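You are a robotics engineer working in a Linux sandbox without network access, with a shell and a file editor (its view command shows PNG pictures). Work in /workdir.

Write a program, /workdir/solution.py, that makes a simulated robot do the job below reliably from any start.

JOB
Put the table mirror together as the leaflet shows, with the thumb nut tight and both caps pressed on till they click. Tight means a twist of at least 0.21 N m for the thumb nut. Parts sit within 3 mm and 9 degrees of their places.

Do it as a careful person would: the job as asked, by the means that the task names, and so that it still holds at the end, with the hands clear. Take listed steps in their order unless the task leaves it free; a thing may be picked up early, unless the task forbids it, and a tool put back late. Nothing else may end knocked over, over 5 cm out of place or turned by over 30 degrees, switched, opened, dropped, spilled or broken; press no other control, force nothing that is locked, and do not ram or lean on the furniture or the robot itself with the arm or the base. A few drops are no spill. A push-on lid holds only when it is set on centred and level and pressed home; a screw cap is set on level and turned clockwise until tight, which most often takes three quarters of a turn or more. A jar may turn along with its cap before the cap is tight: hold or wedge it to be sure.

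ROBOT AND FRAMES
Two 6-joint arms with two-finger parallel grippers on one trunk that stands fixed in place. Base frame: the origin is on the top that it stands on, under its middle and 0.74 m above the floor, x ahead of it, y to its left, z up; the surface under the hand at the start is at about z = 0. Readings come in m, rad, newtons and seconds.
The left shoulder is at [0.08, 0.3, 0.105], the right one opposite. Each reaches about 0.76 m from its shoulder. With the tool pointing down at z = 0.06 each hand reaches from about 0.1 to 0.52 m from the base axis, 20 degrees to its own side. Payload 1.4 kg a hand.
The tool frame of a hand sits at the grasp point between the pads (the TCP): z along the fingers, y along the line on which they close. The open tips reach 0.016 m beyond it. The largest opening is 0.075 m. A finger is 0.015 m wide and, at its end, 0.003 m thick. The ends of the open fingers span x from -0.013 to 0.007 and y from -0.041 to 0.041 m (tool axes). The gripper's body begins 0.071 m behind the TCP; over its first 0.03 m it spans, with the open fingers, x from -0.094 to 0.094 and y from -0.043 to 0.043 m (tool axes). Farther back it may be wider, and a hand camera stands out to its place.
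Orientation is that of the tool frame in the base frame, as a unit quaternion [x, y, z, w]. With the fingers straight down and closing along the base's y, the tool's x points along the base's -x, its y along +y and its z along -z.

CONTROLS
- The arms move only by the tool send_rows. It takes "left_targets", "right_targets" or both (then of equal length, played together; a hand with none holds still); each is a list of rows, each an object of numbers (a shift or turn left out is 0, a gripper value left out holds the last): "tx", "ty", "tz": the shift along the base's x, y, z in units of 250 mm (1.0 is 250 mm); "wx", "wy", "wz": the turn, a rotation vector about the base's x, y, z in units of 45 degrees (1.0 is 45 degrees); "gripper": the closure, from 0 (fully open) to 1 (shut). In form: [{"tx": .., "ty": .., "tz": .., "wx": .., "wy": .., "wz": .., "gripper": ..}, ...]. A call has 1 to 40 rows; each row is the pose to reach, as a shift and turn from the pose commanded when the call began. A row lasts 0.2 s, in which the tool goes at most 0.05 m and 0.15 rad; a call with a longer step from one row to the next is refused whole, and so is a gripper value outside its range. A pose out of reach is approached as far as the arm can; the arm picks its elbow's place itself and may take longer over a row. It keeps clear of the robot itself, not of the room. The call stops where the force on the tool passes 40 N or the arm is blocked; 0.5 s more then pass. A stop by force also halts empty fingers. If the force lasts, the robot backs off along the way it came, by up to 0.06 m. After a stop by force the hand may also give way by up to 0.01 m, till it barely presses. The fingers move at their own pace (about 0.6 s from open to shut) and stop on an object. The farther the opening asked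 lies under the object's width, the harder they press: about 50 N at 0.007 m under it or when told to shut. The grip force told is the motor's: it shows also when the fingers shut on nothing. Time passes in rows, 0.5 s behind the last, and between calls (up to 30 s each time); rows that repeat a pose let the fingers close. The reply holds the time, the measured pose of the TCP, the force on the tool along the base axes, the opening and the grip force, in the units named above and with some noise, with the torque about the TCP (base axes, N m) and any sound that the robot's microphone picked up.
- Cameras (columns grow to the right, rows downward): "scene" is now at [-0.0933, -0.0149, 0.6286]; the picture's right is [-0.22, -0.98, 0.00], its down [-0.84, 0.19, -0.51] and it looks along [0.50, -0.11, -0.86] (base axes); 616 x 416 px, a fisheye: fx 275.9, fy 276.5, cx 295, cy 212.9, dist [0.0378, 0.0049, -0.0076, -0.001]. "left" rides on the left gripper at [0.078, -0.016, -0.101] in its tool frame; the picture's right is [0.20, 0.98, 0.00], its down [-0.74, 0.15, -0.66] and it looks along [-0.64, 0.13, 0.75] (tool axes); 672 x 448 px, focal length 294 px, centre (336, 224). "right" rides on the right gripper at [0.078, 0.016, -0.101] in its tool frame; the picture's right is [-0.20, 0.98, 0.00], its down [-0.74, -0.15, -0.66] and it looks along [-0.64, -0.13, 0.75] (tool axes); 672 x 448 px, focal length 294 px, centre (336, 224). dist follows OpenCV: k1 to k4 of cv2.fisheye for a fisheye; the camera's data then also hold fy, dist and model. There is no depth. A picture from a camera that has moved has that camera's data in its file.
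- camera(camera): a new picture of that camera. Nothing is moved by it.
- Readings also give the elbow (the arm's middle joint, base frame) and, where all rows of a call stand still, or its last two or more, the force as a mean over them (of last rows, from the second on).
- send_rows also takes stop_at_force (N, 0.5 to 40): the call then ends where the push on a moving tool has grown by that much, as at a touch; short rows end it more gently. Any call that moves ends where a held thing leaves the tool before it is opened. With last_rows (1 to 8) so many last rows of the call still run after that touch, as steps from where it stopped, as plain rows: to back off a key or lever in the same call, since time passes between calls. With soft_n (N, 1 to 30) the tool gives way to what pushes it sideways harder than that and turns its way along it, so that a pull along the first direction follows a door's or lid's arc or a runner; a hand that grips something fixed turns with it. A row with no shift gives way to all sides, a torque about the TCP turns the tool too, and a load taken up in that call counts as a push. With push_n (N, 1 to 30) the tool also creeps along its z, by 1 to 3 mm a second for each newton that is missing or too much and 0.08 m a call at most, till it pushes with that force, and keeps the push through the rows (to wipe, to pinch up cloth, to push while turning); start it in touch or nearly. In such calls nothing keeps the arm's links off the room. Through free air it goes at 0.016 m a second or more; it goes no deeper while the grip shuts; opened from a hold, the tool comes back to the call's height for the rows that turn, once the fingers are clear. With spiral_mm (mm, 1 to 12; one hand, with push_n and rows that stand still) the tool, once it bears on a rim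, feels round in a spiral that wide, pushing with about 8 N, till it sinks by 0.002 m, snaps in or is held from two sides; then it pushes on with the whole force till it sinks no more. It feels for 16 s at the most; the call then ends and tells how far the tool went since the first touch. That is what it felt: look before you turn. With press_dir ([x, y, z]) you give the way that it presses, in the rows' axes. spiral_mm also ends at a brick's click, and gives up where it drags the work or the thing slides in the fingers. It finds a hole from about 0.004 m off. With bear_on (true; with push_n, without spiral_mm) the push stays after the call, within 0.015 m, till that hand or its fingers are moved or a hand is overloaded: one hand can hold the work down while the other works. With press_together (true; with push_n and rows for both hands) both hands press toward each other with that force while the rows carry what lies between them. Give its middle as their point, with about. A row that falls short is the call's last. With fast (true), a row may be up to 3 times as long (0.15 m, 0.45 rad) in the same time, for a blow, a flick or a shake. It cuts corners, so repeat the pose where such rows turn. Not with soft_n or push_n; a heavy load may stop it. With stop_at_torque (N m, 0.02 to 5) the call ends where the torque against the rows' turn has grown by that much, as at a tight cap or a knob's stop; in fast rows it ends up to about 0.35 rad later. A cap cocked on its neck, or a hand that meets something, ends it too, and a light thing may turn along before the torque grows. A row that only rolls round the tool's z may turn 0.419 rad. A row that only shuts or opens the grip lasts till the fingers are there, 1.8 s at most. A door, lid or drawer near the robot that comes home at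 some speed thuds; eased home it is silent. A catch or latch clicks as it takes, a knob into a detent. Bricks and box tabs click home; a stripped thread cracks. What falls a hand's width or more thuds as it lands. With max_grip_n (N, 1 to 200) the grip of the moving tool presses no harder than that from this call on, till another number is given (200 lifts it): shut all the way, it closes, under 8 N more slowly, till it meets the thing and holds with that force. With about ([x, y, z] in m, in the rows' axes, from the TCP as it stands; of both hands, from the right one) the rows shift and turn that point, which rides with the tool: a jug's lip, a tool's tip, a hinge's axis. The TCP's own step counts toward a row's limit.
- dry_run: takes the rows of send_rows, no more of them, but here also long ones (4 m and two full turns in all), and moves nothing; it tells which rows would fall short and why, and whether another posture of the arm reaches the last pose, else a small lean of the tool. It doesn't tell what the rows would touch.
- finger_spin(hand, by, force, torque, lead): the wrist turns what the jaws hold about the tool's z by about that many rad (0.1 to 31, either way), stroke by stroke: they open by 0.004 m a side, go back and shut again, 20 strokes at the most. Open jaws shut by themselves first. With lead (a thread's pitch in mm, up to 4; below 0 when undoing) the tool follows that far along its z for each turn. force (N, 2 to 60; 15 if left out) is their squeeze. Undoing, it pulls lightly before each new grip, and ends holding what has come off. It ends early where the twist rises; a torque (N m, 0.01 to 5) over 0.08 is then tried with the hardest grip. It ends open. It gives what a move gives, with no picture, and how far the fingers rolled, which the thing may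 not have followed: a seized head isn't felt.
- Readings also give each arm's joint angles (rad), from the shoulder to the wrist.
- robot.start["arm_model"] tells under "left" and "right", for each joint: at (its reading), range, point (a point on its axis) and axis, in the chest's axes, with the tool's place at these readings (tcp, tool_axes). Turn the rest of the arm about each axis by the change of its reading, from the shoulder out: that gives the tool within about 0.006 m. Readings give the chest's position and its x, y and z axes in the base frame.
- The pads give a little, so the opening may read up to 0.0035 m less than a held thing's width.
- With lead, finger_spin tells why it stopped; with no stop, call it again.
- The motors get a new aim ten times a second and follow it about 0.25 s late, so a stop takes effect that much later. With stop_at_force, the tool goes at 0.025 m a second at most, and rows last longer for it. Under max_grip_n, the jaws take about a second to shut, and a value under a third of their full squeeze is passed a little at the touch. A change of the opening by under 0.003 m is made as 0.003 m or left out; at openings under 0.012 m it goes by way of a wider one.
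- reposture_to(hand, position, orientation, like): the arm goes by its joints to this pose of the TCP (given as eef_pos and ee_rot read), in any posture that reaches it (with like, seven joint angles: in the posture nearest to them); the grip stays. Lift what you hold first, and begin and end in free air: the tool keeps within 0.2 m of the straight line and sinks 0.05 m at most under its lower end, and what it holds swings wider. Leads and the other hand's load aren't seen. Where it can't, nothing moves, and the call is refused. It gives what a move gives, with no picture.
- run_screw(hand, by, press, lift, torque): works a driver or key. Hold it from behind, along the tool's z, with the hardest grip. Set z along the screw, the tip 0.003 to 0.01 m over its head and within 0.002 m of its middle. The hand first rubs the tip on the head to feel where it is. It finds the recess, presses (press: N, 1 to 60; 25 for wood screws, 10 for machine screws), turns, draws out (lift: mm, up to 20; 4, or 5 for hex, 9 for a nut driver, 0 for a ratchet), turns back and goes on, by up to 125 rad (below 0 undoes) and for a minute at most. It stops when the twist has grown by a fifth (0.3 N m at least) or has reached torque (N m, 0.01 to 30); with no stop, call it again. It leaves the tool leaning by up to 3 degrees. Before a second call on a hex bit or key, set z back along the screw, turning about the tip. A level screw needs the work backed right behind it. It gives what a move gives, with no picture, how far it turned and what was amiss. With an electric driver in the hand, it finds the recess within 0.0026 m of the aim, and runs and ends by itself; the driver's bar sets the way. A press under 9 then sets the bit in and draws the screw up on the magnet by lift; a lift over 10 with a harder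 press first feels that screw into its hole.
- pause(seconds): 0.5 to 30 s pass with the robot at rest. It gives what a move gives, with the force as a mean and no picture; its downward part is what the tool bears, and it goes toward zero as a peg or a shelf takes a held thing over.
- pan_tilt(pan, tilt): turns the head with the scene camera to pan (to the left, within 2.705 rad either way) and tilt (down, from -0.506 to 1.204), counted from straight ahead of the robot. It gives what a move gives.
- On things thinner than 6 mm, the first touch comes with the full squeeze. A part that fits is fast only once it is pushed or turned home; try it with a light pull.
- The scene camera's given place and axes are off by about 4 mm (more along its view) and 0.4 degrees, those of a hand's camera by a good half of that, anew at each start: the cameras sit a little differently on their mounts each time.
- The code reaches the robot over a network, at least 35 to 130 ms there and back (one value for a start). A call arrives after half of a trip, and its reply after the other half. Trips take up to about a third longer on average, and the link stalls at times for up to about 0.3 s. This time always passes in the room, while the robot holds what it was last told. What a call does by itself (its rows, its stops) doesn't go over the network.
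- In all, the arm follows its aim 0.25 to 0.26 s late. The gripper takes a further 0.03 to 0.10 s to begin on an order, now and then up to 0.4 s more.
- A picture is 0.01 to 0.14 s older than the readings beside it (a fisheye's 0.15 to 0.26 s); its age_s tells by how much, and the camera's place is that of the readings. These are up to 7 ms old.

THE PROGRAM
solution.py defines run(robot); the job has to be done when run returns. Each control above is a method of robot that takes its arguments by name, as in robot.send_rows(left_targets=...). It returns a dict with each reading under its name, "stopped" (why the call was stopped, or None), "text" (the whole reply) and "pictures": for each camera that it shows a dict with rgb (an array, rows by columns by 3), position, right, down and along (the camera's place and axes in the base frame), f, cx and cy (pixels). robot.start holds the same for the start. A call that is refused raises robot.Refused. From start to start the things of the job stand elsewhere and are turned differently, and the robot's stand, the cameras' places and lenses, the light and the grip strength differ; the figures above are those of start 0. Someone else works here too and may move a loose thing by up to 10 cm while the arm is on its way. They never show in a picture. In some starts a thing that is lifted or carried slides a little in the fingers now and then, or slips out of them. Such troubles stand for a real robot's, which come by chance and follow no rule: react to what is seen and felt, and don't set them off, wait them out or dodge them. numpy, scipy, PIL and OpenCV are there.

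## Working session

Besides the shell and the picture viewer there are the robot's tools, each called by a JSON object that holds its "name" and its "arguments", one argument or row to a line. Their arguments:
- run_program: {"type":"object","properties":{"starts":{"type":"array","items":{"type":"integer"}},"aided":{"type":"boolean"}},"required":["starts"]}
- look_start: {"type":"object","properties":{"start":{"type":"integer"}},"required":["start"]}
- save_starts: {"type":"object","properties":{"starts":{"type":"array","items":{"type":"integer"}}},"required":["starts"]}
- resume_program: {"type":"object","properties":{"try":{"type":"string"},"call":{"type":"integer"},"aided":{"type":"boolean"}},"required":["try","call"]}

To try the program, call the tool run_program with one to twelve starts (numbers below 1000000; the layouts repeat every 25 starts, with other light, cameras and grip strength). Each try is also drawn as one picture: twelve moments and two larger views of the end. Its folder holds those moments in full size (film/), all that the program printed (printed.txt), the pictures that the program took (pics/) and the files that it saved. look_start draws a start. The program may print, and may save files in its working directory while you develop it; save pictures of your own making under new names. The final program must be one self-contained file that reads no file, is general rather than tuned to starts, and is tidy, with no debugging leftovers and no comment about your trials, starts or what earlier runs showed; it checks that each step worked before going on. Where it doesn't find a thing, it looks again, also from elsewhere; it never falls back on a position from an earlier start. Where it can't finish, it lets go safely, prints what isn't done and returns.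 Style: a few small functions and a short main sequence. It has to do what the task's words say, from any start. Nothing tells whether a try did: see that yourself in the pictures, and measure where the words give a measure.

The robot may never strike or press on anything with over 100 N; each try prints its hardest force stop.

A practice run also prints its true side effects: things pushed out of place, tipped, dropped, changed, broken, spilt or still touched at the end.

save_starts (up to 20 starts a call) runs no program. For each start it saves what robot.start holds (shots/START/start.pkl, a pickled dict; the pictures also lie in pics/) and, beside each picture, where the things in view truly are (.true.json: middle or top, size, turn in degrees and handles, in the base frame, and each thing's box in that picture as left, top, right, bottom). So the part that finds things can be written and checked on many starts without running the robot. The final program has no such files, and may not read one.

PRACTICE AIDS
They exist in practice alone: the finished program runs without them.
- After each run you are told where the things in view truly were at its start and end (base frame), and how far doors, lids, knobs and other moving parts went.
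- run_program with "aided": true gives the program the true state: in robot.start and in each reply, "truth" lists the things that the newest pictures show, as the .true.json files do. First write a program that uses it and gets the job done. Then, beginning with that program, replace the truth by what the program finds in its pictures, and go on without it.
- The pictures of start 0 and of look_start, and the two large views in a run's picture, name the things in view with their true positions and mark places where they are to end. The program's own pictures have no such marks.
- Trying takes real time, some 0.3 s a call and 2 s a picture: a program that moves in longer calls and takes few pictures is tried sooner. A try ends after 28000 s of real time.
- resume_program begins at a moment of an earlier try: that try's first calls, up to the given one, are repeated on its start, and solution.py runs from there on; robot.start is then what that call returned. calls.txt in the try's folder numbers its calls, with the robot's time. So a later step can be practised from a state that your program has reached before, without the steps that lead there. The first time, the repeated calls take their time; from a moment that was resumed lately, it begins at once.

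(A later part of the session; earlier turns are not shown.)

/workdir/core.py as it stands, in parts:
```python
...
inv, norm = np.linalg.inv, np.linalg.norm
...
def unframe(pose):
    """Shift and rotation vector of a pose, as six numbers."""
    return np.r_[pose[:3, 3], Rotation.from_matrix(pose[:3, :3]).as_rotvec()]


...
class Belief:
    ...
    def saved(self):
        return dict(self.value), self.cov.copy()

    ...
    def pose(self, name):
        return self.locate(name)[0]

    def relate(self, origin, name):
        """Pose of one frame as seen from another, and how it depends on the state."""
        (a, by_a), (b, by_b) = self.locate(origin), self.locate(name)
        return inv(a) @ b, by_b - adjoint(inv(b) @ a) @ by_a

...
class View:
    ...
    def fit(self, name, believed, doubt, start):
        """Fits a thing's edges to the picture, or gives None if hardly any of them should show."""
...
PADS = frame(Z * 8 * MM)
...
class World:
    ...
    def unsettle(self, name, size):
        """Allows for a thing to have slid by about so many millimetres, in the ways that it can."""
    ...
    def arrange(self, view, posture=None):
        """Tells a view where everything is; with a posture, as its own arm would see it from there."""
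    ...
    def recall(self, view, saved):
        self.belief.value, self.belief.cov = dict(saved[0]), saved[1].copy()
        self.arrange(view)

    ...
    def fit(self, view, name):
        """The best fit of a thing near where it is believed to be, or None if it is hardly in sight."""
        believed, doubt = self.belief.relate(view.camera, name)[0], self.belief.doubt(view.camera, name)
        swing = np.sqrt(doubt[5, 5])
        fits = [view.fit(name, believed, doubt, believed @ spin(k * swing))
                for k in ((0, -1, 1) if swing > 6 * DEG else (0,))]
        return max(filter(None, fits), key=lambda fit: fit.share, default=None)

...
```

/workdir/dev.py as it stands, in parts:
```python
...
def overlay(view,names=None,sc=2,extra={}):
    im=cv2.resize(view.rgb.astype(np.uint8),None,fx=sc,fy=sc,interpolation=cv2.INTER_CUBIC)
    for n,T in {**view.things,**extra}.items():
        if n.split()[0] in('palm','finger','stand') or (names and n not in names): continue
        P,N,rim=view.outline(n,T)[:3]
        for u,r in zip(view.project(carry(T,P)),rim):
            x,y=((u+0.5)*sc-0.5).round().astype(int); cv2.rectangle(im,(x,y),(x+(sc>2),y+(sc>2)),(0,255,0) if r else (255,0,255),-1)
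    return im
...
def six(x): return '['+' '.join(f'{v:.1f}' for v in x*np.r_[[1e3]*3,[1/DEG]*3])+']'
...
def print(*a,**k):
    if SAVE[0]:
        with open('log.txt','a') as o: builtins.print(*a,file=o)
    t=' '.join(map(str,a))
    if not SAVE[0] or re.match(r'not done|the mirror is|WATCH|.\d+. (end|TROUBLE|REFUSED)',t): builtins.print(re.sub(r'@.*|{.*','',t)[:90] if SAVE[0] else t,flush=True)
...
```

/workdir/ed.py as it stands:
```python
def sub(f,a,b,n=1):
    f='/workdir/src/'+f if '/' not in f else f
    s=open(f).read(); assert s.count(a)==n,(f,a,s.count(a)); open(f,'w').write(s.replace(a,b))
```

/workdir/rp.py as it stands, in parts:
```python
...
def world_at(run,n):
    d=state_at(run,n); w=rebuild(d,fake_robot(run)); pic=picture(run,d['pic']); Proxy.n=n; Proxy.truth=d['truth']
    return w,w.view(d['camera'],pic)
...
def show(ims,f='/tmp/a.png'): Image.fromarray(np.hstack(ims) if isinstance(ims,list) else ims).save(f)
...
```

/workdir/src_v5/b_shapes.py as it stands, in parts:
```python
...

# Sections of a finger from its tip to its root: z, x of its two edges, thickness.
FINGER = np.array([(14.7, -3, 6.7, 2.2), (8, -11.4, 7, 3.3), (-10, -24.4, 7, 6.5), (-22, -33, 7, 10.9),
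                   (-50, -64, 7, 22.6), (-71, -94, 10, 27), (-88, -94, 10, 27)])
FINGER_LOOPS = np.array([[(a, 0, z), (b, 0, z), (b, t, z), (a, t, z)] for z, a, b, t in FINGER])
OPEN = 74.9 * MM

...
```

View /tmp/a.png

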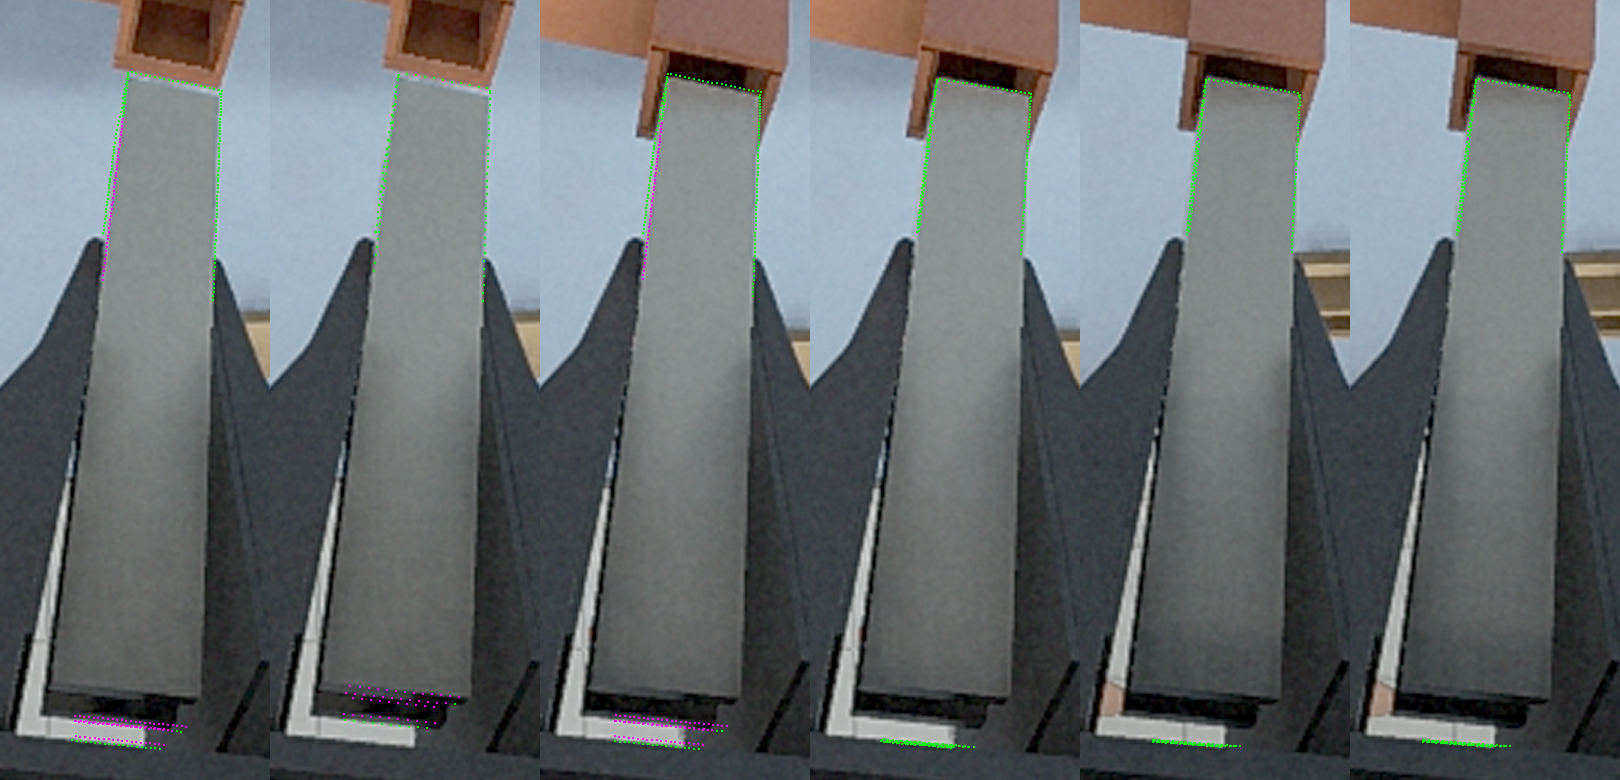

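```bash
cd /workdir && cat > e1.py <<'EOF'
from ed import sub
sub('b_shapes.py','''# Sections of a finger from its tip to its root: z, x of its two edges, thickness.
FINGER = np.array([(14.7, -3, 6.7, 2.2), (8, -11.4, 7, 3.3), (-10, -24.4, 7, 6.5), (-22, -33, 7, 10.9),
                   (-50, -64, 7, 22.6), (-71, -94, 10, 27), (-88, -94, 10, 27)])
FINGER_LOOPS = np.array([[(a, 0, z), (b, 0, z), (b, t, z), (a, t, z)] for z, a, b, t in FINGER])
''','''# Sections of a finger from its tip to its root: z, x of its two edges, y of its two faces.
FINGER = np.array([(14.7, -3, 6.7, 0, 2.2), (8, -11.4, 7, 0, 3.3), (-10, -24.4, 7, 0.5, 6.5), (-22, -33, 7, 1.5, 10.9),
                   (-50, -64, 7, 3, 22.6), (-71, -94, 10, 3, 27), (-88, -94, 10, 3, 27)])
FINGER_LOOPS = np.array([[(a, s, z), (b, s, z), (b, t, z), (a, t, z)] for z, a, b, s, t in FINGER])
''')
EOF
python e1.py; python build.py; export OMP_NUM_THREADS=1; cat > t_x.py <<'EOF'
from rp import *
run='030_start246'; ims=[]
w,v=world_at(run,283); V0=w.belief.value['post 1'].copy(); cov0=w.belief.cov.copy()
for n in (281,283,287,307):
    w,v=world_at(run,n); b=w.belief; name='post 1'
    if n>283: b.value[name]=V0.copy(); w.unsettle(name,3); w.arrange(v)
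    sv=b.saved(); out=[]
    for size in (0,3,9,20,30):
        w.recall(v,sv); w.unsettle(name,size); f=w.fit(v,name); d=unframe(inv(PADS)@b.relate('left',v.camera)[0]@f.pose@inv(V0)@PADS)
        out.append((f.share,f.pose)); print(n,size,f'{f.share:.2f} {f.count:.0f} ev {f.evidence:.0f}',six(d))
    w.recall(v,sv); sc=3
    ims+=[overlay(v,[name],sc,{name:p})[100*sc:360*sc,280*sc:370*sc] for p in (out[0][1],max(out,key=lambda o:o[0])[1])] if n!=287 else []
ims=np.hstack(ims); show(np.uint8(255*(ims/255)**0.6))
EOF
timeout 200 python t_x.py | grep -v look
```

```text
281 0 0.96 163 ev 115 [0.2 -0.1 -0.1 -0.1 -0.0 0.1]
281 3 0.91 162 ev 109 [0.3 -0.1 -0.4 -0.2 -0.4 0.0]
281 9 0.91 158 ev 105 [0.8 -0.2 -0.8 -0.4 -0.8 -0.4]
281 20 0.73 138 ev 83 [-1.3 -0.2 -1.4 -0.6 3.4 -1.5]
281 30 0.71 169 ev 53 [-5.9 -0.9 0.3 -1.3 11.4 -0.4]
283 0 0.88 161 ev 107 [0.5 -0.1 -0.0 -0.1 0.6 0.0]
283 3 0.87 156 ev 101 [0.7 -0.1 -0.2 -0.1 0.4 -0.1]
283 9 0.84 164 ev 112 [1.8 -0.2 -1.2 -0.6 -0.5 -0.9]
283 20 0.92 229 ev 139 [2.1 -0.2 -1.6 -0.9 -0.9 -1.5]
283 30 0.83 200 ev 98 [-7.4 0.6 8.1 -0.7 10.1 -1.6]
287 0 0.79 164 ev 90 [0.2 -0.1 -0.3 -0.1 -0.3 0.0]
287 3 0.79 157 ev 90 [0.3 -0.1 -0.4 -0.2 -0.4 -0.0]
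287 9 0.79 161 ev 86 [1.5 -0.2 -0.9 -0.5 -0.1 -0.8]
287 20 0.82 223 ev 112 [1.0 -0.2 -3.2 -0.9 0.5 -1.7]
287 30 0.80 216 ev 95 [-1.3 0.0 -1.4 -0.9 3.5 -1.8]
307 0 0.83 154 ev 82 [0.2 -0.1 -0.2 -0.1 0.0 -0.0]
307 3 0.83 162 ev 88 [0.2 -0.1 -0.3 -0.2 -0.1 -0.1]
307 9 0.79 182 ev 97 [-1.3 -0.0 -1.5 -0.6 3.9 -1.3]
307 20 0.81 202 ev 102 [-0.6 0.1 -1.5 -1.1 -3.7 -1.5]
307 30 0.88 227 ev 132 [1.6 -0.2 -1.7 -0.9 -1.5 -1.8]
```

View /tmp/a.png

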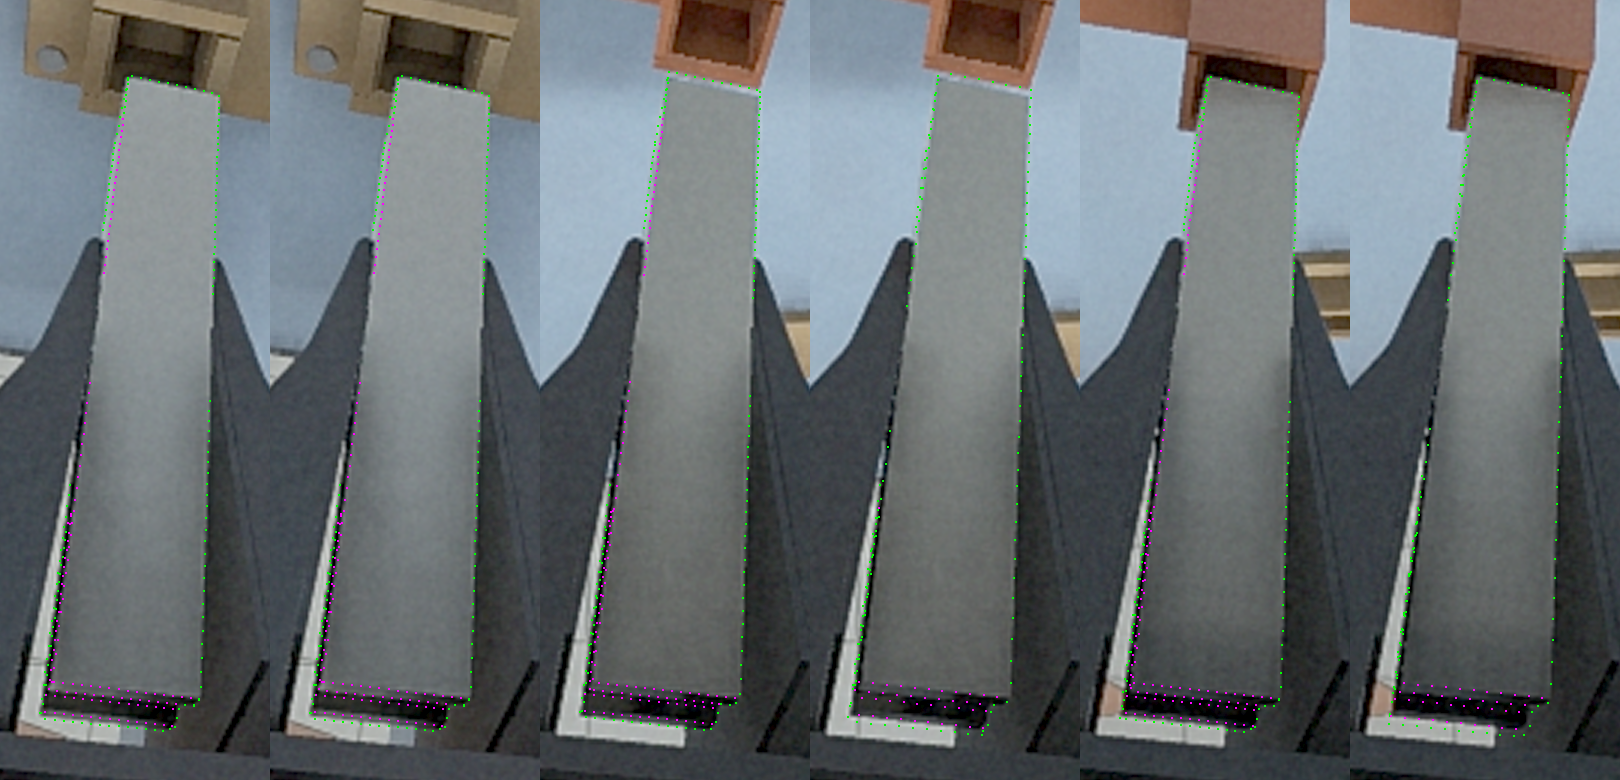

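```bash
cd /workdir; wc -l src/*.py; tail -30 /tmp/m0.txt | cut -c1-200; echo; tail -45 /tmp/mv.txt | cut -c1-200; ps aux | grep python | head
```

```text
    89 src/a_frames.py
   226 src/b_shapes.py
    80 src/c_arm.py
    90 src/d_belief.py
   236 src/e_vision.py
    77 src/f_hand.py
   320 src/g_world.py
   294 src/h_plan.py
   250 src/i_search.py
   365 src/j_skills.py
    78 src/k_main.py
  2105 total
0 37s 391 MB 9 198 [ 240 -120 -105] 22.3 21.1|foo0|stay 19.6 19.6|col15|cro12|nut0|nut0|stay 15.2 15.2|pos115|pos215|stay 11.7 11.7|mir35|cap130|out|cap215|halfway|cap230|out
1 24s 394 MB 9 191 [ 300 -120   75] 21.5 18.5|foo0|stay 17.3 17.3|col15|cro12|nut0|nut0|stay 12.6 12.6|pos125|pos215|stay 9.1 9.1|mir35|cap138|out|cap230|out
2 23s 396 MB 9 193 [140  20  90] 17.5 17.5|foo0|stay 16.0 16.0|col15|cro0|nut0|nut0|stay 11.4 11.4|pos115|pos215|stay 8.4 8.4|mir40|cap130|out|cap222|out
3 38s 398 MB 9 195 [280 -40  90] 20.1 18.0|foo0|stay 16.5 16.5|col15|cro12|nut0|nut0|stay 11.7 11.7|pos115|pos215|stay 8.4 8.4|mir35|NO ROUTE, rising|NO ROUTE, rising|NO ROUTE, rising|no free way for 
4 23s 401 MB 9 202 [140 -40 -90] 19.8 19.8|foo0|stay 18.6 18.6|col15|cro-15|halfway|cro12|nut0|nut0|stay 10.9 10.9|pos125|pos215|stay 7.5 7.5|mir25|cap130|out|cap222|out
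5 23s 403 MB 9 191 [140  20 -90] 16.9 16.9|foo0|stay 15.6 15.6|col15|cro12|nut0|nut0|stay 10.6 10.6|pos115|pos215|stay 7.4 7.4|mir25|cap122|out|cap238|out
6 22s 406 MB 9 193 [140 -20  60] 19.4 18.0|foo0|stay 16.7 16.7|col15|cro12|nut0|nut0|stay 12.5 12.5|pos115|pos225|stay 9.2 9.2|mir40|cap138|out|cap230|out
7 28s 406 MB 9 203 [140 -20 -90] 20.2 20.2|foo0|stay 18.7 18.7|col15|cro12|nut0|nut0|stay 14.8 14.8|pos125|pos215|[140 -20  90] 11.4 11.4|mir25|cap122|out|cap2-20|halfway|cap230|out
8 23s 406 MB 9 193 [220 -40  90] 17.5 17.5|foo0|stay 16.1 16.1|col15|cro12|nut0|nut0|stay 11.6 11.6|pos115|pos225|stay 8.0 8.0|mir25|cap130|out|cap230|out
9 31s 406 MB 9 203 [180 -20  90] 19.9 19.9|foo0|stay 18.7 18.7|col15|cro12|nut0|nut0|stay 14.1 14.1|pos115|pos225|stay 10.7 10.7|mir25|cap115|halfway|cap122|out|cap230|out
10 22s 406 MB 9 193 [ 220  -60 -120] 32.3 20.6|foo0|stay 19.3 19.3|col30|cro-30|nut0|nut0|stay 12.2 12.2|pos125|pos215|stay 8.7 8.7|no free way to the mirror|stay 8.7 8.7|mir15|cap130|out|cap245|out
11 22s 406 MB 9 192 [140  20  90] 21.0 21.0|foo0|stay 19.7 19.7|col15|cro20|nut0|nut0|stay 10.8 10.8|pos115|pos215|stay 7.5 7.5|mir25|cap130|out|cap222|out
12 26s 406 MB 9 202 [200 -60 -90] 24.0 23.8|foo0|stay 22.4 22.4|col15|cro12|nut43|halfway|nut0|nut0|stay 11.7 11.7|pos115|pos215|stay 8.5 8.5|mir35|cap130|out|cap222|out
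13 27s 407 MB 9 200 [140 -40 -90] 20.1 20.1|foo0|stay 18.6 18.6|col15|cro12|nut0|nut0|stay 14.4 14.4|pos125|pos215|stay 11.2 11.2|mir40|cap130|out|cap215|halfway|cap222|out
14 35s 409 MB 9 216 [120 -60 -90] 24.0 24.0|foo0|stay 22.6 22.6|col15|cro12|nut0|nut0|stay 18.3 18.3|pos125|pos215|stay 14.9 14.9|mir45|cap130|out|cap245r13|halfway|cap222|out
15 27s 412 MB 9 200 [140 -40 -90] 19.9 19.9|foo0|stay 18.6 18.6|col15|cro12|nut0|nut0|stay 13.8 13.8|pos115|pos215|stay 10.7 10.7|mir35|cap130|out|cap215|halfway|cap222|out
16 24s 414 MB 9 219 [120 -60  90] 21.7 21.7|foo0|stay 20.6 20.6|col15|cro40|halfway|cro12|nut0|nut0|stay 12.0 12.0|pos115|pos225|stay 8.5 8.5|mir25|cap130|out|cap230|out
17 39s 417 MB 9 212 [200 -60 -90] 28.7 28.5|foo0|stay 27.1 27.1|col15|cro0|halfway|cro12|nut20|nut0|stay 14.3 14.3|pos115|pos215|stay 11.0 11.0|mir40|cap130|out|cap215|halfway|cap222|out
18 19s 420 MB 9 206 [120 -60 -90] 23.2 22.6|foo20|stay 20.9 20.9|col15|cro0|nut0|nut0|stay 12.4 12.4|pos125|pos215|stay 9.3 9.3|mir45|cap130|out|cap222|out
19 19s 422 MB 9 193 [140 -40  90] 21.7 21.7|foo0|stay 20.4 20.4|col15|cro12|nut20|nut0|stay 11.7 11.7|pos115|pos225|stay 8.5 8.5|mir40|cap138|out|cap230|out
20 19s 425 MB 9 189 [200  60 -90] 20.0 17.5|foo0|stay 16.3 16.3|col15|cro12|nut0|nut0|stay 11.3 11.3|pos115|pos215|stay 7.9 7.9|mir25|cap122|out|cap230|out
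21 18s 427 MB 9 193 [140  40  90] 18.3 18.3|foo0|stay 16.9 16.9|col15|cro12|nut0|nut0|stay 12.2 12.2|pos115|pos215|stay 8.9 8.9|mir25|cap145|out|cap222|out
22 18s 430 MB 9 191 [ 260 -120   75] 20.6 18.1|foo0|stay 17.1 17.1|col15|cro24|nut0|nut0|stay 12.1 12.1|pos115|pos215|stay 8.9 8.9|mir25|cap138|out|cap230|out
23 19s 430 MB 9 193 [140   0  90] 19.3 16.9|foo0|stay 15.5 15.5|col15|cro12|nut0|nut0|stay 11.0 11.0|pos115|pos215|stay 7.6 7.6|mir25|cap130|out|cap222|out
24 18s 430 MB 9 193 [140 -40  90] 17.5 17.5|foo0|stay 15.9 15.9|col15|cro12|nut0|nut0|stay 11.3 11.3|pos115|pos225|stay 8.1 8.1|mir40|cap122|out|cap230|out

0 ok mirror [ 0.32 -0.17] -99 14s [140 -20 -90] inf 12.2|foo0|mir35|cap130|out|cap215|halfway|cap222|out
1 ok post 1 [ 0.35 -0.1 ] 101 15s [140 -20 105] inf 13.2|foo0|pos115|pos225|stay 8.6 8.6|mir25|cap145r6|out|cap230|out
2 ok mirror [0.1 0.1] 67 7s [140  20  90] inf 9.8|foo0|mir40|cap130|out|cap222|out
3 ok mirror [ 0.13 -0.03] -94 4s stay 8.2 8.2|mir25|cap130|out|cap245|out
4 ok post 2 [ 0.11 -0.1 ] -73 10s pos225|[140 -20 -90] inf 8.9|foo0|mir25|cap130|out|cap222|out
5 ok post 2 [ 0.2  -0.02] -102 4s pos215|stay 7.5 7.5|mir25|cap122|out|cap238|out
6 ok post 1 [ 0.19 -0.  ] 80 6s stay 13.2 13.2|pos115|pos2-35|stay 9.0 9.0|mir40|cap138|out|cap230|out
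7 ok cap 1 [ 0.12 -0.06] -117 6s cap130|out|cap2-20|halfway|cap230|out
8 ok post 2 [ 0.27 -0.01] 107 9s pos225|[140 -20  90] 9.2 9.2|foo0|mir25|cap122|out|cap230|out
9 ok post 1 [0.15 0.05] 106 12s stay 14.3 14.3|pos115|pos215|stay 11.0 11.0|mir25|cap115|halfway|cap130|out|cap230|out
10 ok mirror [ 0.18 -0.08] -109 5s stay 8.5 8.5|no free way to the mirror|stay 8.5 8.5|mir15|cap130|out|cap238|out
11 ok crossbar [0.2 0.1] 97 12s cro20|nut0|nut0|stay 12.5 12.5|pos115|pos215|stay 8.9 8.9|mir35|cap130|out|cap230|out
12 ok post 1 [ 0.16 -0.03] -80 5s stay 11.4 11.4|pos115|pos215|stay 8.3 8.3|mir40|cap130|out|cap222|out
13 ok cap 1 [ 0.22 -0.07] -104 6s cap130|out|cap215|halfway|cap230|out
14 ok crossbar [ 0.14 -0.12] -86 26s cro12|nut0|nut0|[140 -20 -90] inf 19.1|foo0|pos115|pos215|stay 14.4 14.4|mir45|cap130|out|cap245r13|halfway|cap222|out
15 ok cap 1 [ 0.19 -0.07] -116 8s cap130|out|cap215|halfway|cap238|out
16 ok post 1 [ 0.11 -0.1 ] 111 11s [120 -60  90] inf 13.3|foo0|pos115|pos225|stay 8.5 8.5|mir25|cap130|out|cap230|out
17 ok post 2 [ 0.18 -0.1 ] -118 10s pos215|[140 -20 -90] 11.8 11.8|foo0|mir40|cap130|out|cap215|halfway|cap222|out
18 ok cap 1 [ 0.14 -0.11] -114 3s cap138|out|cap230|out
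19 ok post 1 [ 0.2  -0.03] 65 6s stay 12.6 12.6|pos115|pos235|stay 8.8 8.8|mir40|cap138|out|cap222|out
20 ok cap 1 [0.15 0.06] -89 6s cap122|out|cap238|halfway|cap230|out
21 ok nut [0.21 0.11] 100 17s nut0|halfway|nut0|nut0|stay 13.2 13.2|pos115|pos215|[260  40  90] 9.5 9.5|foo0|mir25|cap130|out|cap230|out
22 ok mirror [ 0.16 -0.13] 95 8s [120 -60  90] inf 9.9|foo0|mir25|cap138|out|cap230|out
23 ok column [ 0.13 -0.05] 68 17s stay 16.3 16.3|col15|cro12|nut0|nut0|stay 11.9 11.9|pos115|pos215|stay 7.9 7.9|mir25|cap130|out|cap230|out
24 ok post 1 [0.21 0.01] 108 8s stay 12.6 12.6|pos115|pos245|stay 8.7 8.7|mir35|cap130|out|cap230|out
25 ok post 1 [ 0.27 -0.15] -121 16s [140 -20 -90] 20.6 15.2|foo0|pos115|pos215|stay 10.7 10.7|mir35|cap130|out|cap215|halfway|cap222|out
26 ok mirror [ 0.3  -0.08] 87 8s stay 9.0 9.0|mir35|cap138|out|cap230|out
27 ok column [0.11 0.06] 80 16s stay 16.9 16.9|col15|cro0|nut0|nut0|stay 12.4 12.4|pos115|pos215|stay 9.1 9.1|mir40|cap130|out|cap222|out
28 ok post 2 [ 0.29 -0.07] -117 8s pos225|[ 140  -20 -105] 16.4 9.7|foo0|mir25|cap130|out|cap245|out
29 FAIL cap 1 [ 0.2  -0.09] -62 0s the seat of the cap 1 is out of reach|the seat of the cap 1 is out of reach|the seat of the cap 1 is out of reach|the seat of the cap 1 is out of reach|the seat of t
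30 ok column [ 0.2  -0.05] -100 16s stay 16.2 16.2|col15|cro12|nut0|nut0|stay 11.0 11.0|pos125|pos215|stay 7.4 7.4|mir25|cap130|out|cap230|out
31 ok post 1 [ 0.14 -0.06] 34 11s [140  20  90] 23.4 13.4|foo0|pos115|pos215|stay 8.9 8.9|mir40|cap138|out|cap230|out
32 FAIL cap 1 [ 0.15 -0.12] -63 0s the seat of the cap 1 is out of reach|the seat of the cap 1 is out of reach|the seat of the cap 1 is out of reach|the seat of the cap 1 is out of reach|the seat of t
33 ok cap 1 [ 0.16 -0.11] 76 2s cap130|out|cap238|out
34 ok column [ 0.23 -0.03] 99 21s stay 19.4 19.4|col15|cro12|nut0|nut0|stay 14.8 14.8|pos115|pos225|stay 11.3 11.3|mir25|cap115|halfway|cap122|out|cap230|out
35 ok column [ 0.12 -0.07] -94 18s stay 20.2 20.2|col30|cro-15|halfway|cro12|nut0|nut0|stay 12.0 12.0|pos125|pos215|stay 8.6 8.6|no free way to the mirror|stay 8.6 8.6|mir15|cap130|out|cap238|out
36 ok post 1 [ 0.14 -0.05] 92 5s stay 12.1 12.1|pos115|pos225|stay 7.6 7.6|mir25|cap122|out|cap230|out
37 ok crossbar [ 0.2 -0.1] -78 18s cro12|nut43|halfway|nut0|nut0|[140 -20 -90] inf 12.8|foo0|pos125|pos215|stay 8.1 8.1|mir40|cap130|out|cap222|out
38 ok crossbar [0.13 0.04] -82 17s cro12|nut0|nut0|stay 14.4 14.4|pos115|pos215|stay 11.4 11.4|mir40|cap122|out|cap215|halfway|cap230|out
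39 ok cap 1 [0.12 0.04] -80 5s cap122|out|cap245r13|halfway|cap230|out
agent     9752  0.0  0.0   4320  2624 ?        S    20:10   0:00 grep python
```

```bash
cd /workdir; cat src/a_frames.py src/b_shapes.py src/c_arm.py
```

```text
"""Puts the table mirror together as its leaflet shows.

The parts are found by colour and then measured by fitting their edges to the pictures. One Kalman
filter holds the parts' poses together with the errors of the arms and cameras, so that a held part
can be steered onto its seat. Lengths are in metres, except where a shape or table says millimetres.
"""
import collections
import functools
import itertools
import re

import cv2
import numpy as np
from scipy.spatial import ConvexHull
from scipy.spatial.distance import cdist
from scipy.spatial.transform import Rotation

MM, DEG = 1e-3, np.pi / 180
X, Y, Z = np.eye(3)
SIDES = ("left", "right")
inv, norm = np.linalg.inv, np.linalg.norm


class Trouble(Exception):
    """A step did not work out."""


# ---------------------------------------------------------------- frames

def frame(shift=(0, 0, 0), turn=(0, 0, 0)):
    """4 x 4 pose(s) from shift(s) and rotation vector(s)."""
    shift, turn = np.broadcast_arrays(np.asarray(shift, float), np.asarray(turn, float))
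    pose = np.zeros(shift.shape[:-1] + (4, 4))
    pose[..., :3, :3] = Rotation.from_rotvec(turn.reshape(-1, 3).copy()).as_matrix().reshape(shift.shape + (3,))
    pose[..., :3, 3], pose[..., 3, 3] = shift, 1
    return pose


def spin(angle, axis=Z):
    return frame(turn=np.multiply.outer(angle, axis))


def from_axes(origin, axes):
    return frame(origin, Rotation.from_matrix(np.transpose(axes)).as_rotvec())


def camera_pose(picture):
    return from_axes(picture["position"], [picture["right"], picture["down"], picture["along"]])


def unframe(pose):
    """Shift and rotation vector of a pose, as six numbers."""
    return np.r_[pose[:3, 3], Rotation.from_matrix(pose[:3, :3]).as_rotvec()]


def carry(pose, points):
    """Points moved by a pose, or by each of a stack of poses."""
    return points @ np.swapaxes(pose[..., :3, :3], -1, -2) + pose[..., None, :3, 3]


def level(pose):
    """The room's axes at a pose's origin, as seen from that pose."""
    return inv(pose) @ frame(pose[:3, 3])


def line(start, end, pace):
    """Poses from just after the start to the end, at most this far apart."""
    step = unframe(inv(start) @ end)
    shares = np.linspace(0, 1, 2 + int(max(norm(step[:3]) / pace, norm(step[3:]) / 0.13)))[1:, None]
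    return start @ frame(shares * step[:3], shares * step[3:])


def adjoint(pose):
    """Turns a small motion given in the pose's own frame into one in the outer frame."""
    turn = pose[:3, :3]
    return np.block([[turn, np.cross(pose[:3, 3], turn.T).T], [np.zeros((3, 3)), turn]])


def covariance(sigma, along):
    """The covariance of a small motion whose standard deviations refer to the axes of a pose."""
    effect = adjoint(along) * sigma
    return effect @ effect.T


def spread(shift_mm, turn_deg):
    """Six standard deviations from one or three for the shift and one or three for the turn."""
    return np.r_[np.ones(3) * shift_mm * MM, np.ones(3) * turn_deg * DEG]


# ---------------------------------------------------------------- shapes (millimetres)

def square(a, b, z, x=0, y=0):
    return np.array([[x + a, y + b, z], [x - a, y + b, z], [x - a, y - b, z], [x + a, y - b, z]], float)


def ring(a, z, corners=12, b=None):
    angle = np.arange(corners) * 2 * np.pi / corners
    return np.c_[a * np.cos(angle), (b or a) * np.sin(angle), np.full(corners, z)]


def skin(corners, spacing):
    """Points about this far apart all over the convex hull of the corners."""
    points = []
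    for a, b, c in corners[ConvexHull(corners).simplices]:
        steps = np.linspace(0, 1, int(max(norm(b - a), norm(c - a), norm(c - b)) / spacing) + 2)
        s, t = np.meshgrid(steps, steps)
        points.append((a + s[..., None] * (b - a) + t[..., None] * (c - a))[s + t < 1.001])
    points = np.vstack([corners] + points)
    return points[np.unique(np.round(points / spacing), axis=0, return_index=True)[1]]


class Shape:
    """Edges to look for in pictures, and convex solids that hide things and stand in the way."""

    def __init__(self, colour=None, symmetry=2):
        self.colour, self.symmetry = colour, symmetry
        self.edges, self.faces = np.zeros((0, 2, 3)), np.zeros((0, 2, 3))
        self.painted, self.stress = np.zeros(0, bool), np.zeros(0)
        self.solids, self.points, self.paint = [], np.zeros((0, 3)), np.zeros((0, 3))

    def hull(self):
        corners = self.paint[ConvexHull(self.paint.round(4), qhull_options="QJ").vertices]
        return corners[::len(corners) // 60 + 1]

    @property
    def radius(self):
        return norm(self.paint[:, :2], axis=1).max()

    @property
    def grain(self):
        """How finely the thing's place is searched."""
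        return max(4 * MM, self.radius / 12)

    def lines(self, starts, ends, faces=0, painted=True):
        """Edges; one with the normals of two faces shows only where it is the outline."""
        edges = np.stack([starts, ends], 1) * MM
        self.edges = np.r_[self.edges, edges]
        self.faces = np.r_[self.faces, np.zeros_like(edges) + faces]
        self.painted, self.stress = np.r_[self.painted, [painted] * len(edges)], np.r_[self.stress, [0] * len(edges)]
        return self

    def stressed(self, corners, stress):
        """A loop that counts so much toward telling the thing, though it is not its outline."""
        self.loop(corners).stress[-len(corners):] = stress
        return self

    def loop(self, corners, faces=0, painted=True):
        return self.lines(corners, np.roll(corners, -1, 0), faces, painted)

    def solid(self, corners, painted=True):
        corners = np.reshape(corners, (-1, 3)) * MM
        planes = np.unique(ConvexHull(corners).equations.round(6), axis=0)
        self.solids.append((planes, corners))
        points = skin(corners, 3 * MM)
        self.points = np.r_[self.points, points]
        self.paint = np.r_[self.paint, points] if painted else self.paint
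        return self

    def loft(self, loops, rounded=False, rims=None, solid=True, painted=True):
        """A body through a stack of loops; of a rounded one, only the listed rims are sharp."""
        loops = np.array(loops, float)
        sides = np.cross(np.roll(loops[:-1], -1, 1) - loops[:-1], loops[1:] - loops[:-1])
        lid = np.cross(loops[0], np.roll(loops[0], -1, 0)).sum(0) + 0 * sides[:1]
        normals = np.r_[-lid, sides, lid]
        for k, loop in enumerate(loops):
            self.loop(loop, 0 if rims is None or k in rims else np.stack(normals[k:k + 2], 1), painted)
            if k:
                self.lines(loops[k - 1], loop, np.stack([np.roll(normals[k], 1, 0), normals[k]], 1) * rounded, painted)
        return self.solid(loops, painted) if solid else self

    def box(self, a, b, bottom, top, x=0, y=0, painted=True):
        return self.loft([square(a, b, bottom, x, y), square(a, b, top, x, y)], painted=painted)


def foot_shape():
    profile = (0.985, 0), (1, 7.2), (0.985, 9.2), (0.6, 13.8), (0.1, 15.7)
    shape = Shape("orange").loft([ring(71.3 * k, z, 48, 55 * k) for k, z in profile], True, [0])
    shape.loft([ring(5, 15.7, 16), ring(5, 64.5, 16)], True, painted=False)
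    shape.box(3.6, 3.6, 64.5, 74.5, painted=False)
    return shape.loft([ring(2.9, 74.5), ring(2.9, 86), ring(1.9, 87)], True, [], painted=False)


def crossbar_shape():
    shape = Shape("orange").box(68.5, 11.5, 0, 9.5).loop(square(3.8, 3.8, 9.5))
    for x in (-80, 80):
        shape.box(11.5, 11.5, 0, 31.5, x).loop(square(8.6, 8.6, 31.5, x))
    return shape


def nut_shape():
    """The nut's sides mirror the table, so it is told by its ends and its hole."""
    shape = Shape("grey", 12).loft([ring(15, 3), ring(15, 15)], True).loft([ring(8, 0), ring(8, 3)], True, painted=False)
    shape.stress[12:24] = 1
    shape.paint = shape.paint[abs(shape.paint[:, 2] - 9 * MM) > 4.5 * MM]
    return shape.stressed(ring(3, 15), 6).stressed(ring(3, 0), 6)


def fork(shape, x, length, width, bottom, floor, top):
    """Adds an upright with a bevelled slot along x."""
    prong = np.array([(width, bottom), (width, top), (4.8, top), (3.3, top - 1.5), (3.3, floor)])
    ends = x - length, x + length
    shape.loft([np.c_[np.full(10, end), np.r_[prong, prong[::-1] * [-1, 1]]] for end in ends], solid=False)
    for sign in (-1, 1):
        shape.solid([np.c_[np.full(5, end), prong * [sign, 1]] for end in ends])
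    return shape.solid([square(length, width, z, x) for z in (bottom, floor)])


def mirror_shape():
    def circle(radius, y):
        return ring(radius, y, 48)[:, [0, 2, 1]]
    shape = Shape("orange")
    shape.loft([circle(66.3, -6.3), circle(67.3, -5.3), circle(67.3, 5.3), circle(66.3, 6.3)], True, [])
    shape.paint = shape.paint[norm(shape.paint[:, ::2], axis=1) > 61 * MM]
    tab = np.array([(3, 4), (2, 5), (-2, 5), (-3, 4), (-3, -4), (-2, -5), (2, -5), (3, -4)])
    for sign in (-1, 1):
        shape.loop(circle(60, 6.3 * sign)).loft([np.c_[np.full(8, x * sign), tab] for x in (71, 87)], painted=False)
        shape.solid([ring(6, x * sign)[:, ::-1] for x in (66, 70)], painted=False)
    return shape


def holder_shape():
    shape = Shape("wood").box(60, 22, 0, 7)
    for x in (-33, 33):
        shape.box(13.5, 13.5, 7, 25.5, x)
    return shape


def rack_shape():
    shape = Shape("wood").box(100, 22, 0, 7)
    for x in (-80, 80):
        fork(shape, x, 6, 8.7, 7, 75, 86)
    return shape


def leaflet_shape():
    front = np.array([[210.4, -96.3, 4.9], [210.4, 54.3, 265.2], [-210.4, 54.3, 265.2], [-210.4, -96.3, 4.9]])
    shape = Shape("paper", 1).loop(front).solid(np.r_[front, square(210.4, 96, 0)])
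    shape.paint = shape.paint[shape.paint @ [0, -0.866, 0.5] > 83 * MM]
    return shape


SHAPES = {
    "foot": foot_shape(),
    "column": Shape("cream", 12).loft([ring(13.2, 0), ring(13.2, 50)], True).loop(ring(5.5, 50)),
    "crossbar": crossbar_shape(),
    "nut": nut_shape(),
    "post": fork(Shape("cream"), 0, 8, 8, 0, 80, 102),
    "mirror": mirror_shape(),
    "cap": Shape("orange", 4).loft([square(11.4, 11.4, 0), square(11.4, 11.4, 13.5), square(8.35, 8.35, 18)])
    .loop(square(8.5, 8.5, 0)),
    "holder": holder_shape(),
    "rack": rack_shape(),
    "leaflet": leaflet_shape(),
}

# Sections of a finger from its tip to its root: z, x of its two edges, y of its two faces.
FINGER = np.array([(14.7, -3, 6.7, 0, 2.2), (8, -11.4, 7, 0, 3.3), (-10, -24.4, 7, 0.5, 6.5), (-22, -33, 7, 1.5, 10.9),
                   (-50, -64, 7, 3, 22.6), (-71, -94, 10, 3, 27), (-88, -94, 10, 3, 27)])
FINGER_LOOPS = np.array([[(a, s, z), (b, s, z), (b, t, z), (a, t, z)] for z, a, b, s, t in FINGER])
OPEN = 74.9 * MM


def finger_shape():
    """One finger with its pad in the plane y = 0."""
    shape = Shape()
    for k in range(len(FINGER) - 1):
        shape.solid(FINGER_LOOPS[k:k + 2])
    return shape


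def open_hand_shape():
    """The outline of the open fingers, which tells where the hand's camera truly sits."""
    shape = Shape()
    for line in ([(7, 22.6, -50), (7, 10.9, -22), (7, 6.5, -10), (7, 3.1, 9)],
                 [(6.7, 2.2, 14), (6.7, 0.2, 14)], [(4, 0, 14.7), (-3, 0, 14.7)],
                 [(-11.4, 0, 8), (-24.4, 0, -10), (-38.5, 0, -30)]):
        for sign in (-1, 1):
            corners = (np.array(line) + Y * OPEN / MM / 2) * [1, sign, 1]
            shape.lines(corners[:-1], corners[1:])
    return shape


SHAPES.update(finger=finger_shape(), hand=open_hand_shape(),
              palm=Shape().box(52, 43, -101, -69, -42),
              stand=Shape().box(37, 105, 0, 12, 57, 297).box(37, 105, 0, 12, 57, -297)
              .solid([ring(58, 0), ring(58, 35), ring(45, 70)]))


def kind(name):
    return name.split()[0]


def shape_of(name):
    return SHAPES[kind(name)]


def turns(name):
    """The turns about its upright axis that leave a thing looking the same."""
    return spin(np.arange(shape_of(name).symmetry) * 2 * np.pi / shape_of(name).symmetry)


def resting(name, tip=0, yaw=0):
    """Pose of a thing that touches the table round the origin, tipped by so many degrees toward a direction."""
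    turn = spin(tip * DEG, spin(yaw * DEG)[:3, 1])
    points = carry(turn, shape_of(name).points)
    return frame(-np.r_[(points.min(0) + points.max(0))[:2] / 2, points[:, 2].min()]) @ turn


def turned_like(pose, model, name):
    """The pose, turned as nearly like the model as the thing's symmetry allows."""
    poses = pose @ turns(name)
    return poses[np.argmax(poses[:, :3, 0] @ model[:3, 0])]


# ---------------------------------------------------------------- arm

class Linkage:
    """Forward and inverse kinematics of one arm, for single postures or stacks of them."""

    SQUARE = np.array([0, 0, 1, 1, 1, 0]) * np.pi / 2  # upper arm upright, tool straight down

    def __init__(self, start, side):
        model = start["arm_model"][side]
        self.used = [j for j, axis in enumerate(model["axis"]) if any(axis)]
        self.zero, self.limits, pivots, axes = (
            np.array(model[key], float)[self.used] for key in ("at", "range", "point", "axis"))
        self.pivots, self.axes = pivots + start["chest position"], axes / norm(axes, axis=1)[:, None]
        self.start_tool = from_axes(np.add(model["tcp"], start["chest position"]), model["tool_axes"])
        links = self.links(self.SQUARE)
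        self.pivots = carry(links, self.pivots[:, None])[:, 0]
        self.pivots[:, 1] = self.pivots[0, 1]
        self.pivots[4:] = self.pivots[5, 0], self.pivots[0, 1], self.pivots[4, 2]
        self.axes = np.round(links[:, :3, :3] @ self.axes[..., None])[..., 0]
        self.tool = frame((links[5] @ self.start_tool)[:3, 3], np.pi * Y)
        self.zero, self.drag = self.SQUARE, np.ones(6)
        self.limits[2, 0] = 0.35  # a little short of the stretched elbow

    def links(self, q):
        """How each link has moved from where it is in the square posture."""
        links = frame(turn=self.axes * (q - self.zero)[..., None])
        links[..., :3, 3] = self.pivots - (links[..., :3, :3] @ self.pivots[..., None])[..., 0]
        for j in range(1, 6):
            links[..., j, :, :] = links[..., j - 1, :, :] @ links[..., j, :, :]
        return links

    def forward(self, q):
        return self.links(q)[..., 5, :, :] @ self.tool

    def inverse(self, tool):
        """Joint angles for tool pose(s); beyond reach they lie outside the joints' ranges."""
        moved = tool @ inv(self.tool)
        wrist = carry(moved, self.pivots[5:])[..., 0, :] - self.pivots[0]
        heading = np.arctan2(wrist[..., 1], wrist[..., 0])
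        m = spin(-heading) @ moved
        pitch = np.arctan2(m[..., 0, 2], m[..., 2, 2])
        in_plane = (self.pivots - self.pivots[0]) @ [1j, 0, 1]
        upper, fore, drop = np.diff(in_plane[1:5])
        span = wrist[..., 2] + 1j * norm(wrist[..., :2], axis=-1) - drop * np.exp(1j * pitch) - in_plane[1]
        cosine = (abs(span) ** 2 - abs(upper) ** 2 - abs(fore) ** 2) / (2 * abs(upper * fore))
        elbow = np.arccos(np.clip(cosine, -1, 1)) - np.angle(fore / upper)
        shoulder = np.angle(span / (upper + fore * np.exp(1j * elbow)))
        angles = np.stack([heading, shoulder, elbow, pitch - shoulder - elbow,
                           np.arcsin(np.clip(-m[..., 1, 2], -1, 1)), np.arctan2(m[..., 1, 0], m[..., 1, 1])], -1)
        return self.zero + angles * self.axes.sum(1)

    def leeway(self, q):
        return np.minimum(q - self.limits[:, 0], self.limits[:, 1] - q).min(-1)

    def jacobian(self, q):
        """Motion of the tool, in its own frame, for a turn of each joint."""
        links = inv(self.forward(q)) @ self.links(q)
        axes = (links[:, :3, :3] @ self.axes[..., None])[..., 0]
        return np.c_[np.cross(carry(links, self.pivots[:, None])[:, 0], axes), axes].T

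    def gravity(self, q):
        """Torque of the arm's own weight about each joint."""
        links, p = self.links(q), self.pivots
        centres = np.array([p[0], (p[1] + p[2]) / 2, (p[2] + p[3]) / 2, p[3], p[4], p[5] - [0.009, 0, 0.076]])
        weights = 9.81 * np.array([0, 1.5, 1, 0.45, 0.4, 0.7])[:, None]
        centres, pivots = (carry(links, x[:, None])[..., 0, :] for x in (centres, p))
        arms = np.flip(np.cumsum(np.flip(weights * centres, -2), -2), -2) - np.cumsum(weights[::-1], 0)[::-1] * pivots
        return ((links[..., :3, :3] @ self.axes[..., None])[..., 0] * np.cross(arms, -Z)).sum(-1)

    def give(self, q, force):
        """How far beyond a posture the joints must aim for the pads to push down with this force."""
        push = self.forward(q)[2, :3] * -force
        return self.jacobian(q).T @ np.r_[push, np.cross(Z * 8 * MM, push)] / [80, 80, 80, 10, 10, 10]

    def friction(self, q):
        """How far each joint trails its aim."""
        load = np.array([0, 2, 1.5, 8, 0, 0]) * abs(self.gravity(q))
        return self.drag * (np.array([5, 5, 6, 9, 10, 10]) + load) * 1e-3
```

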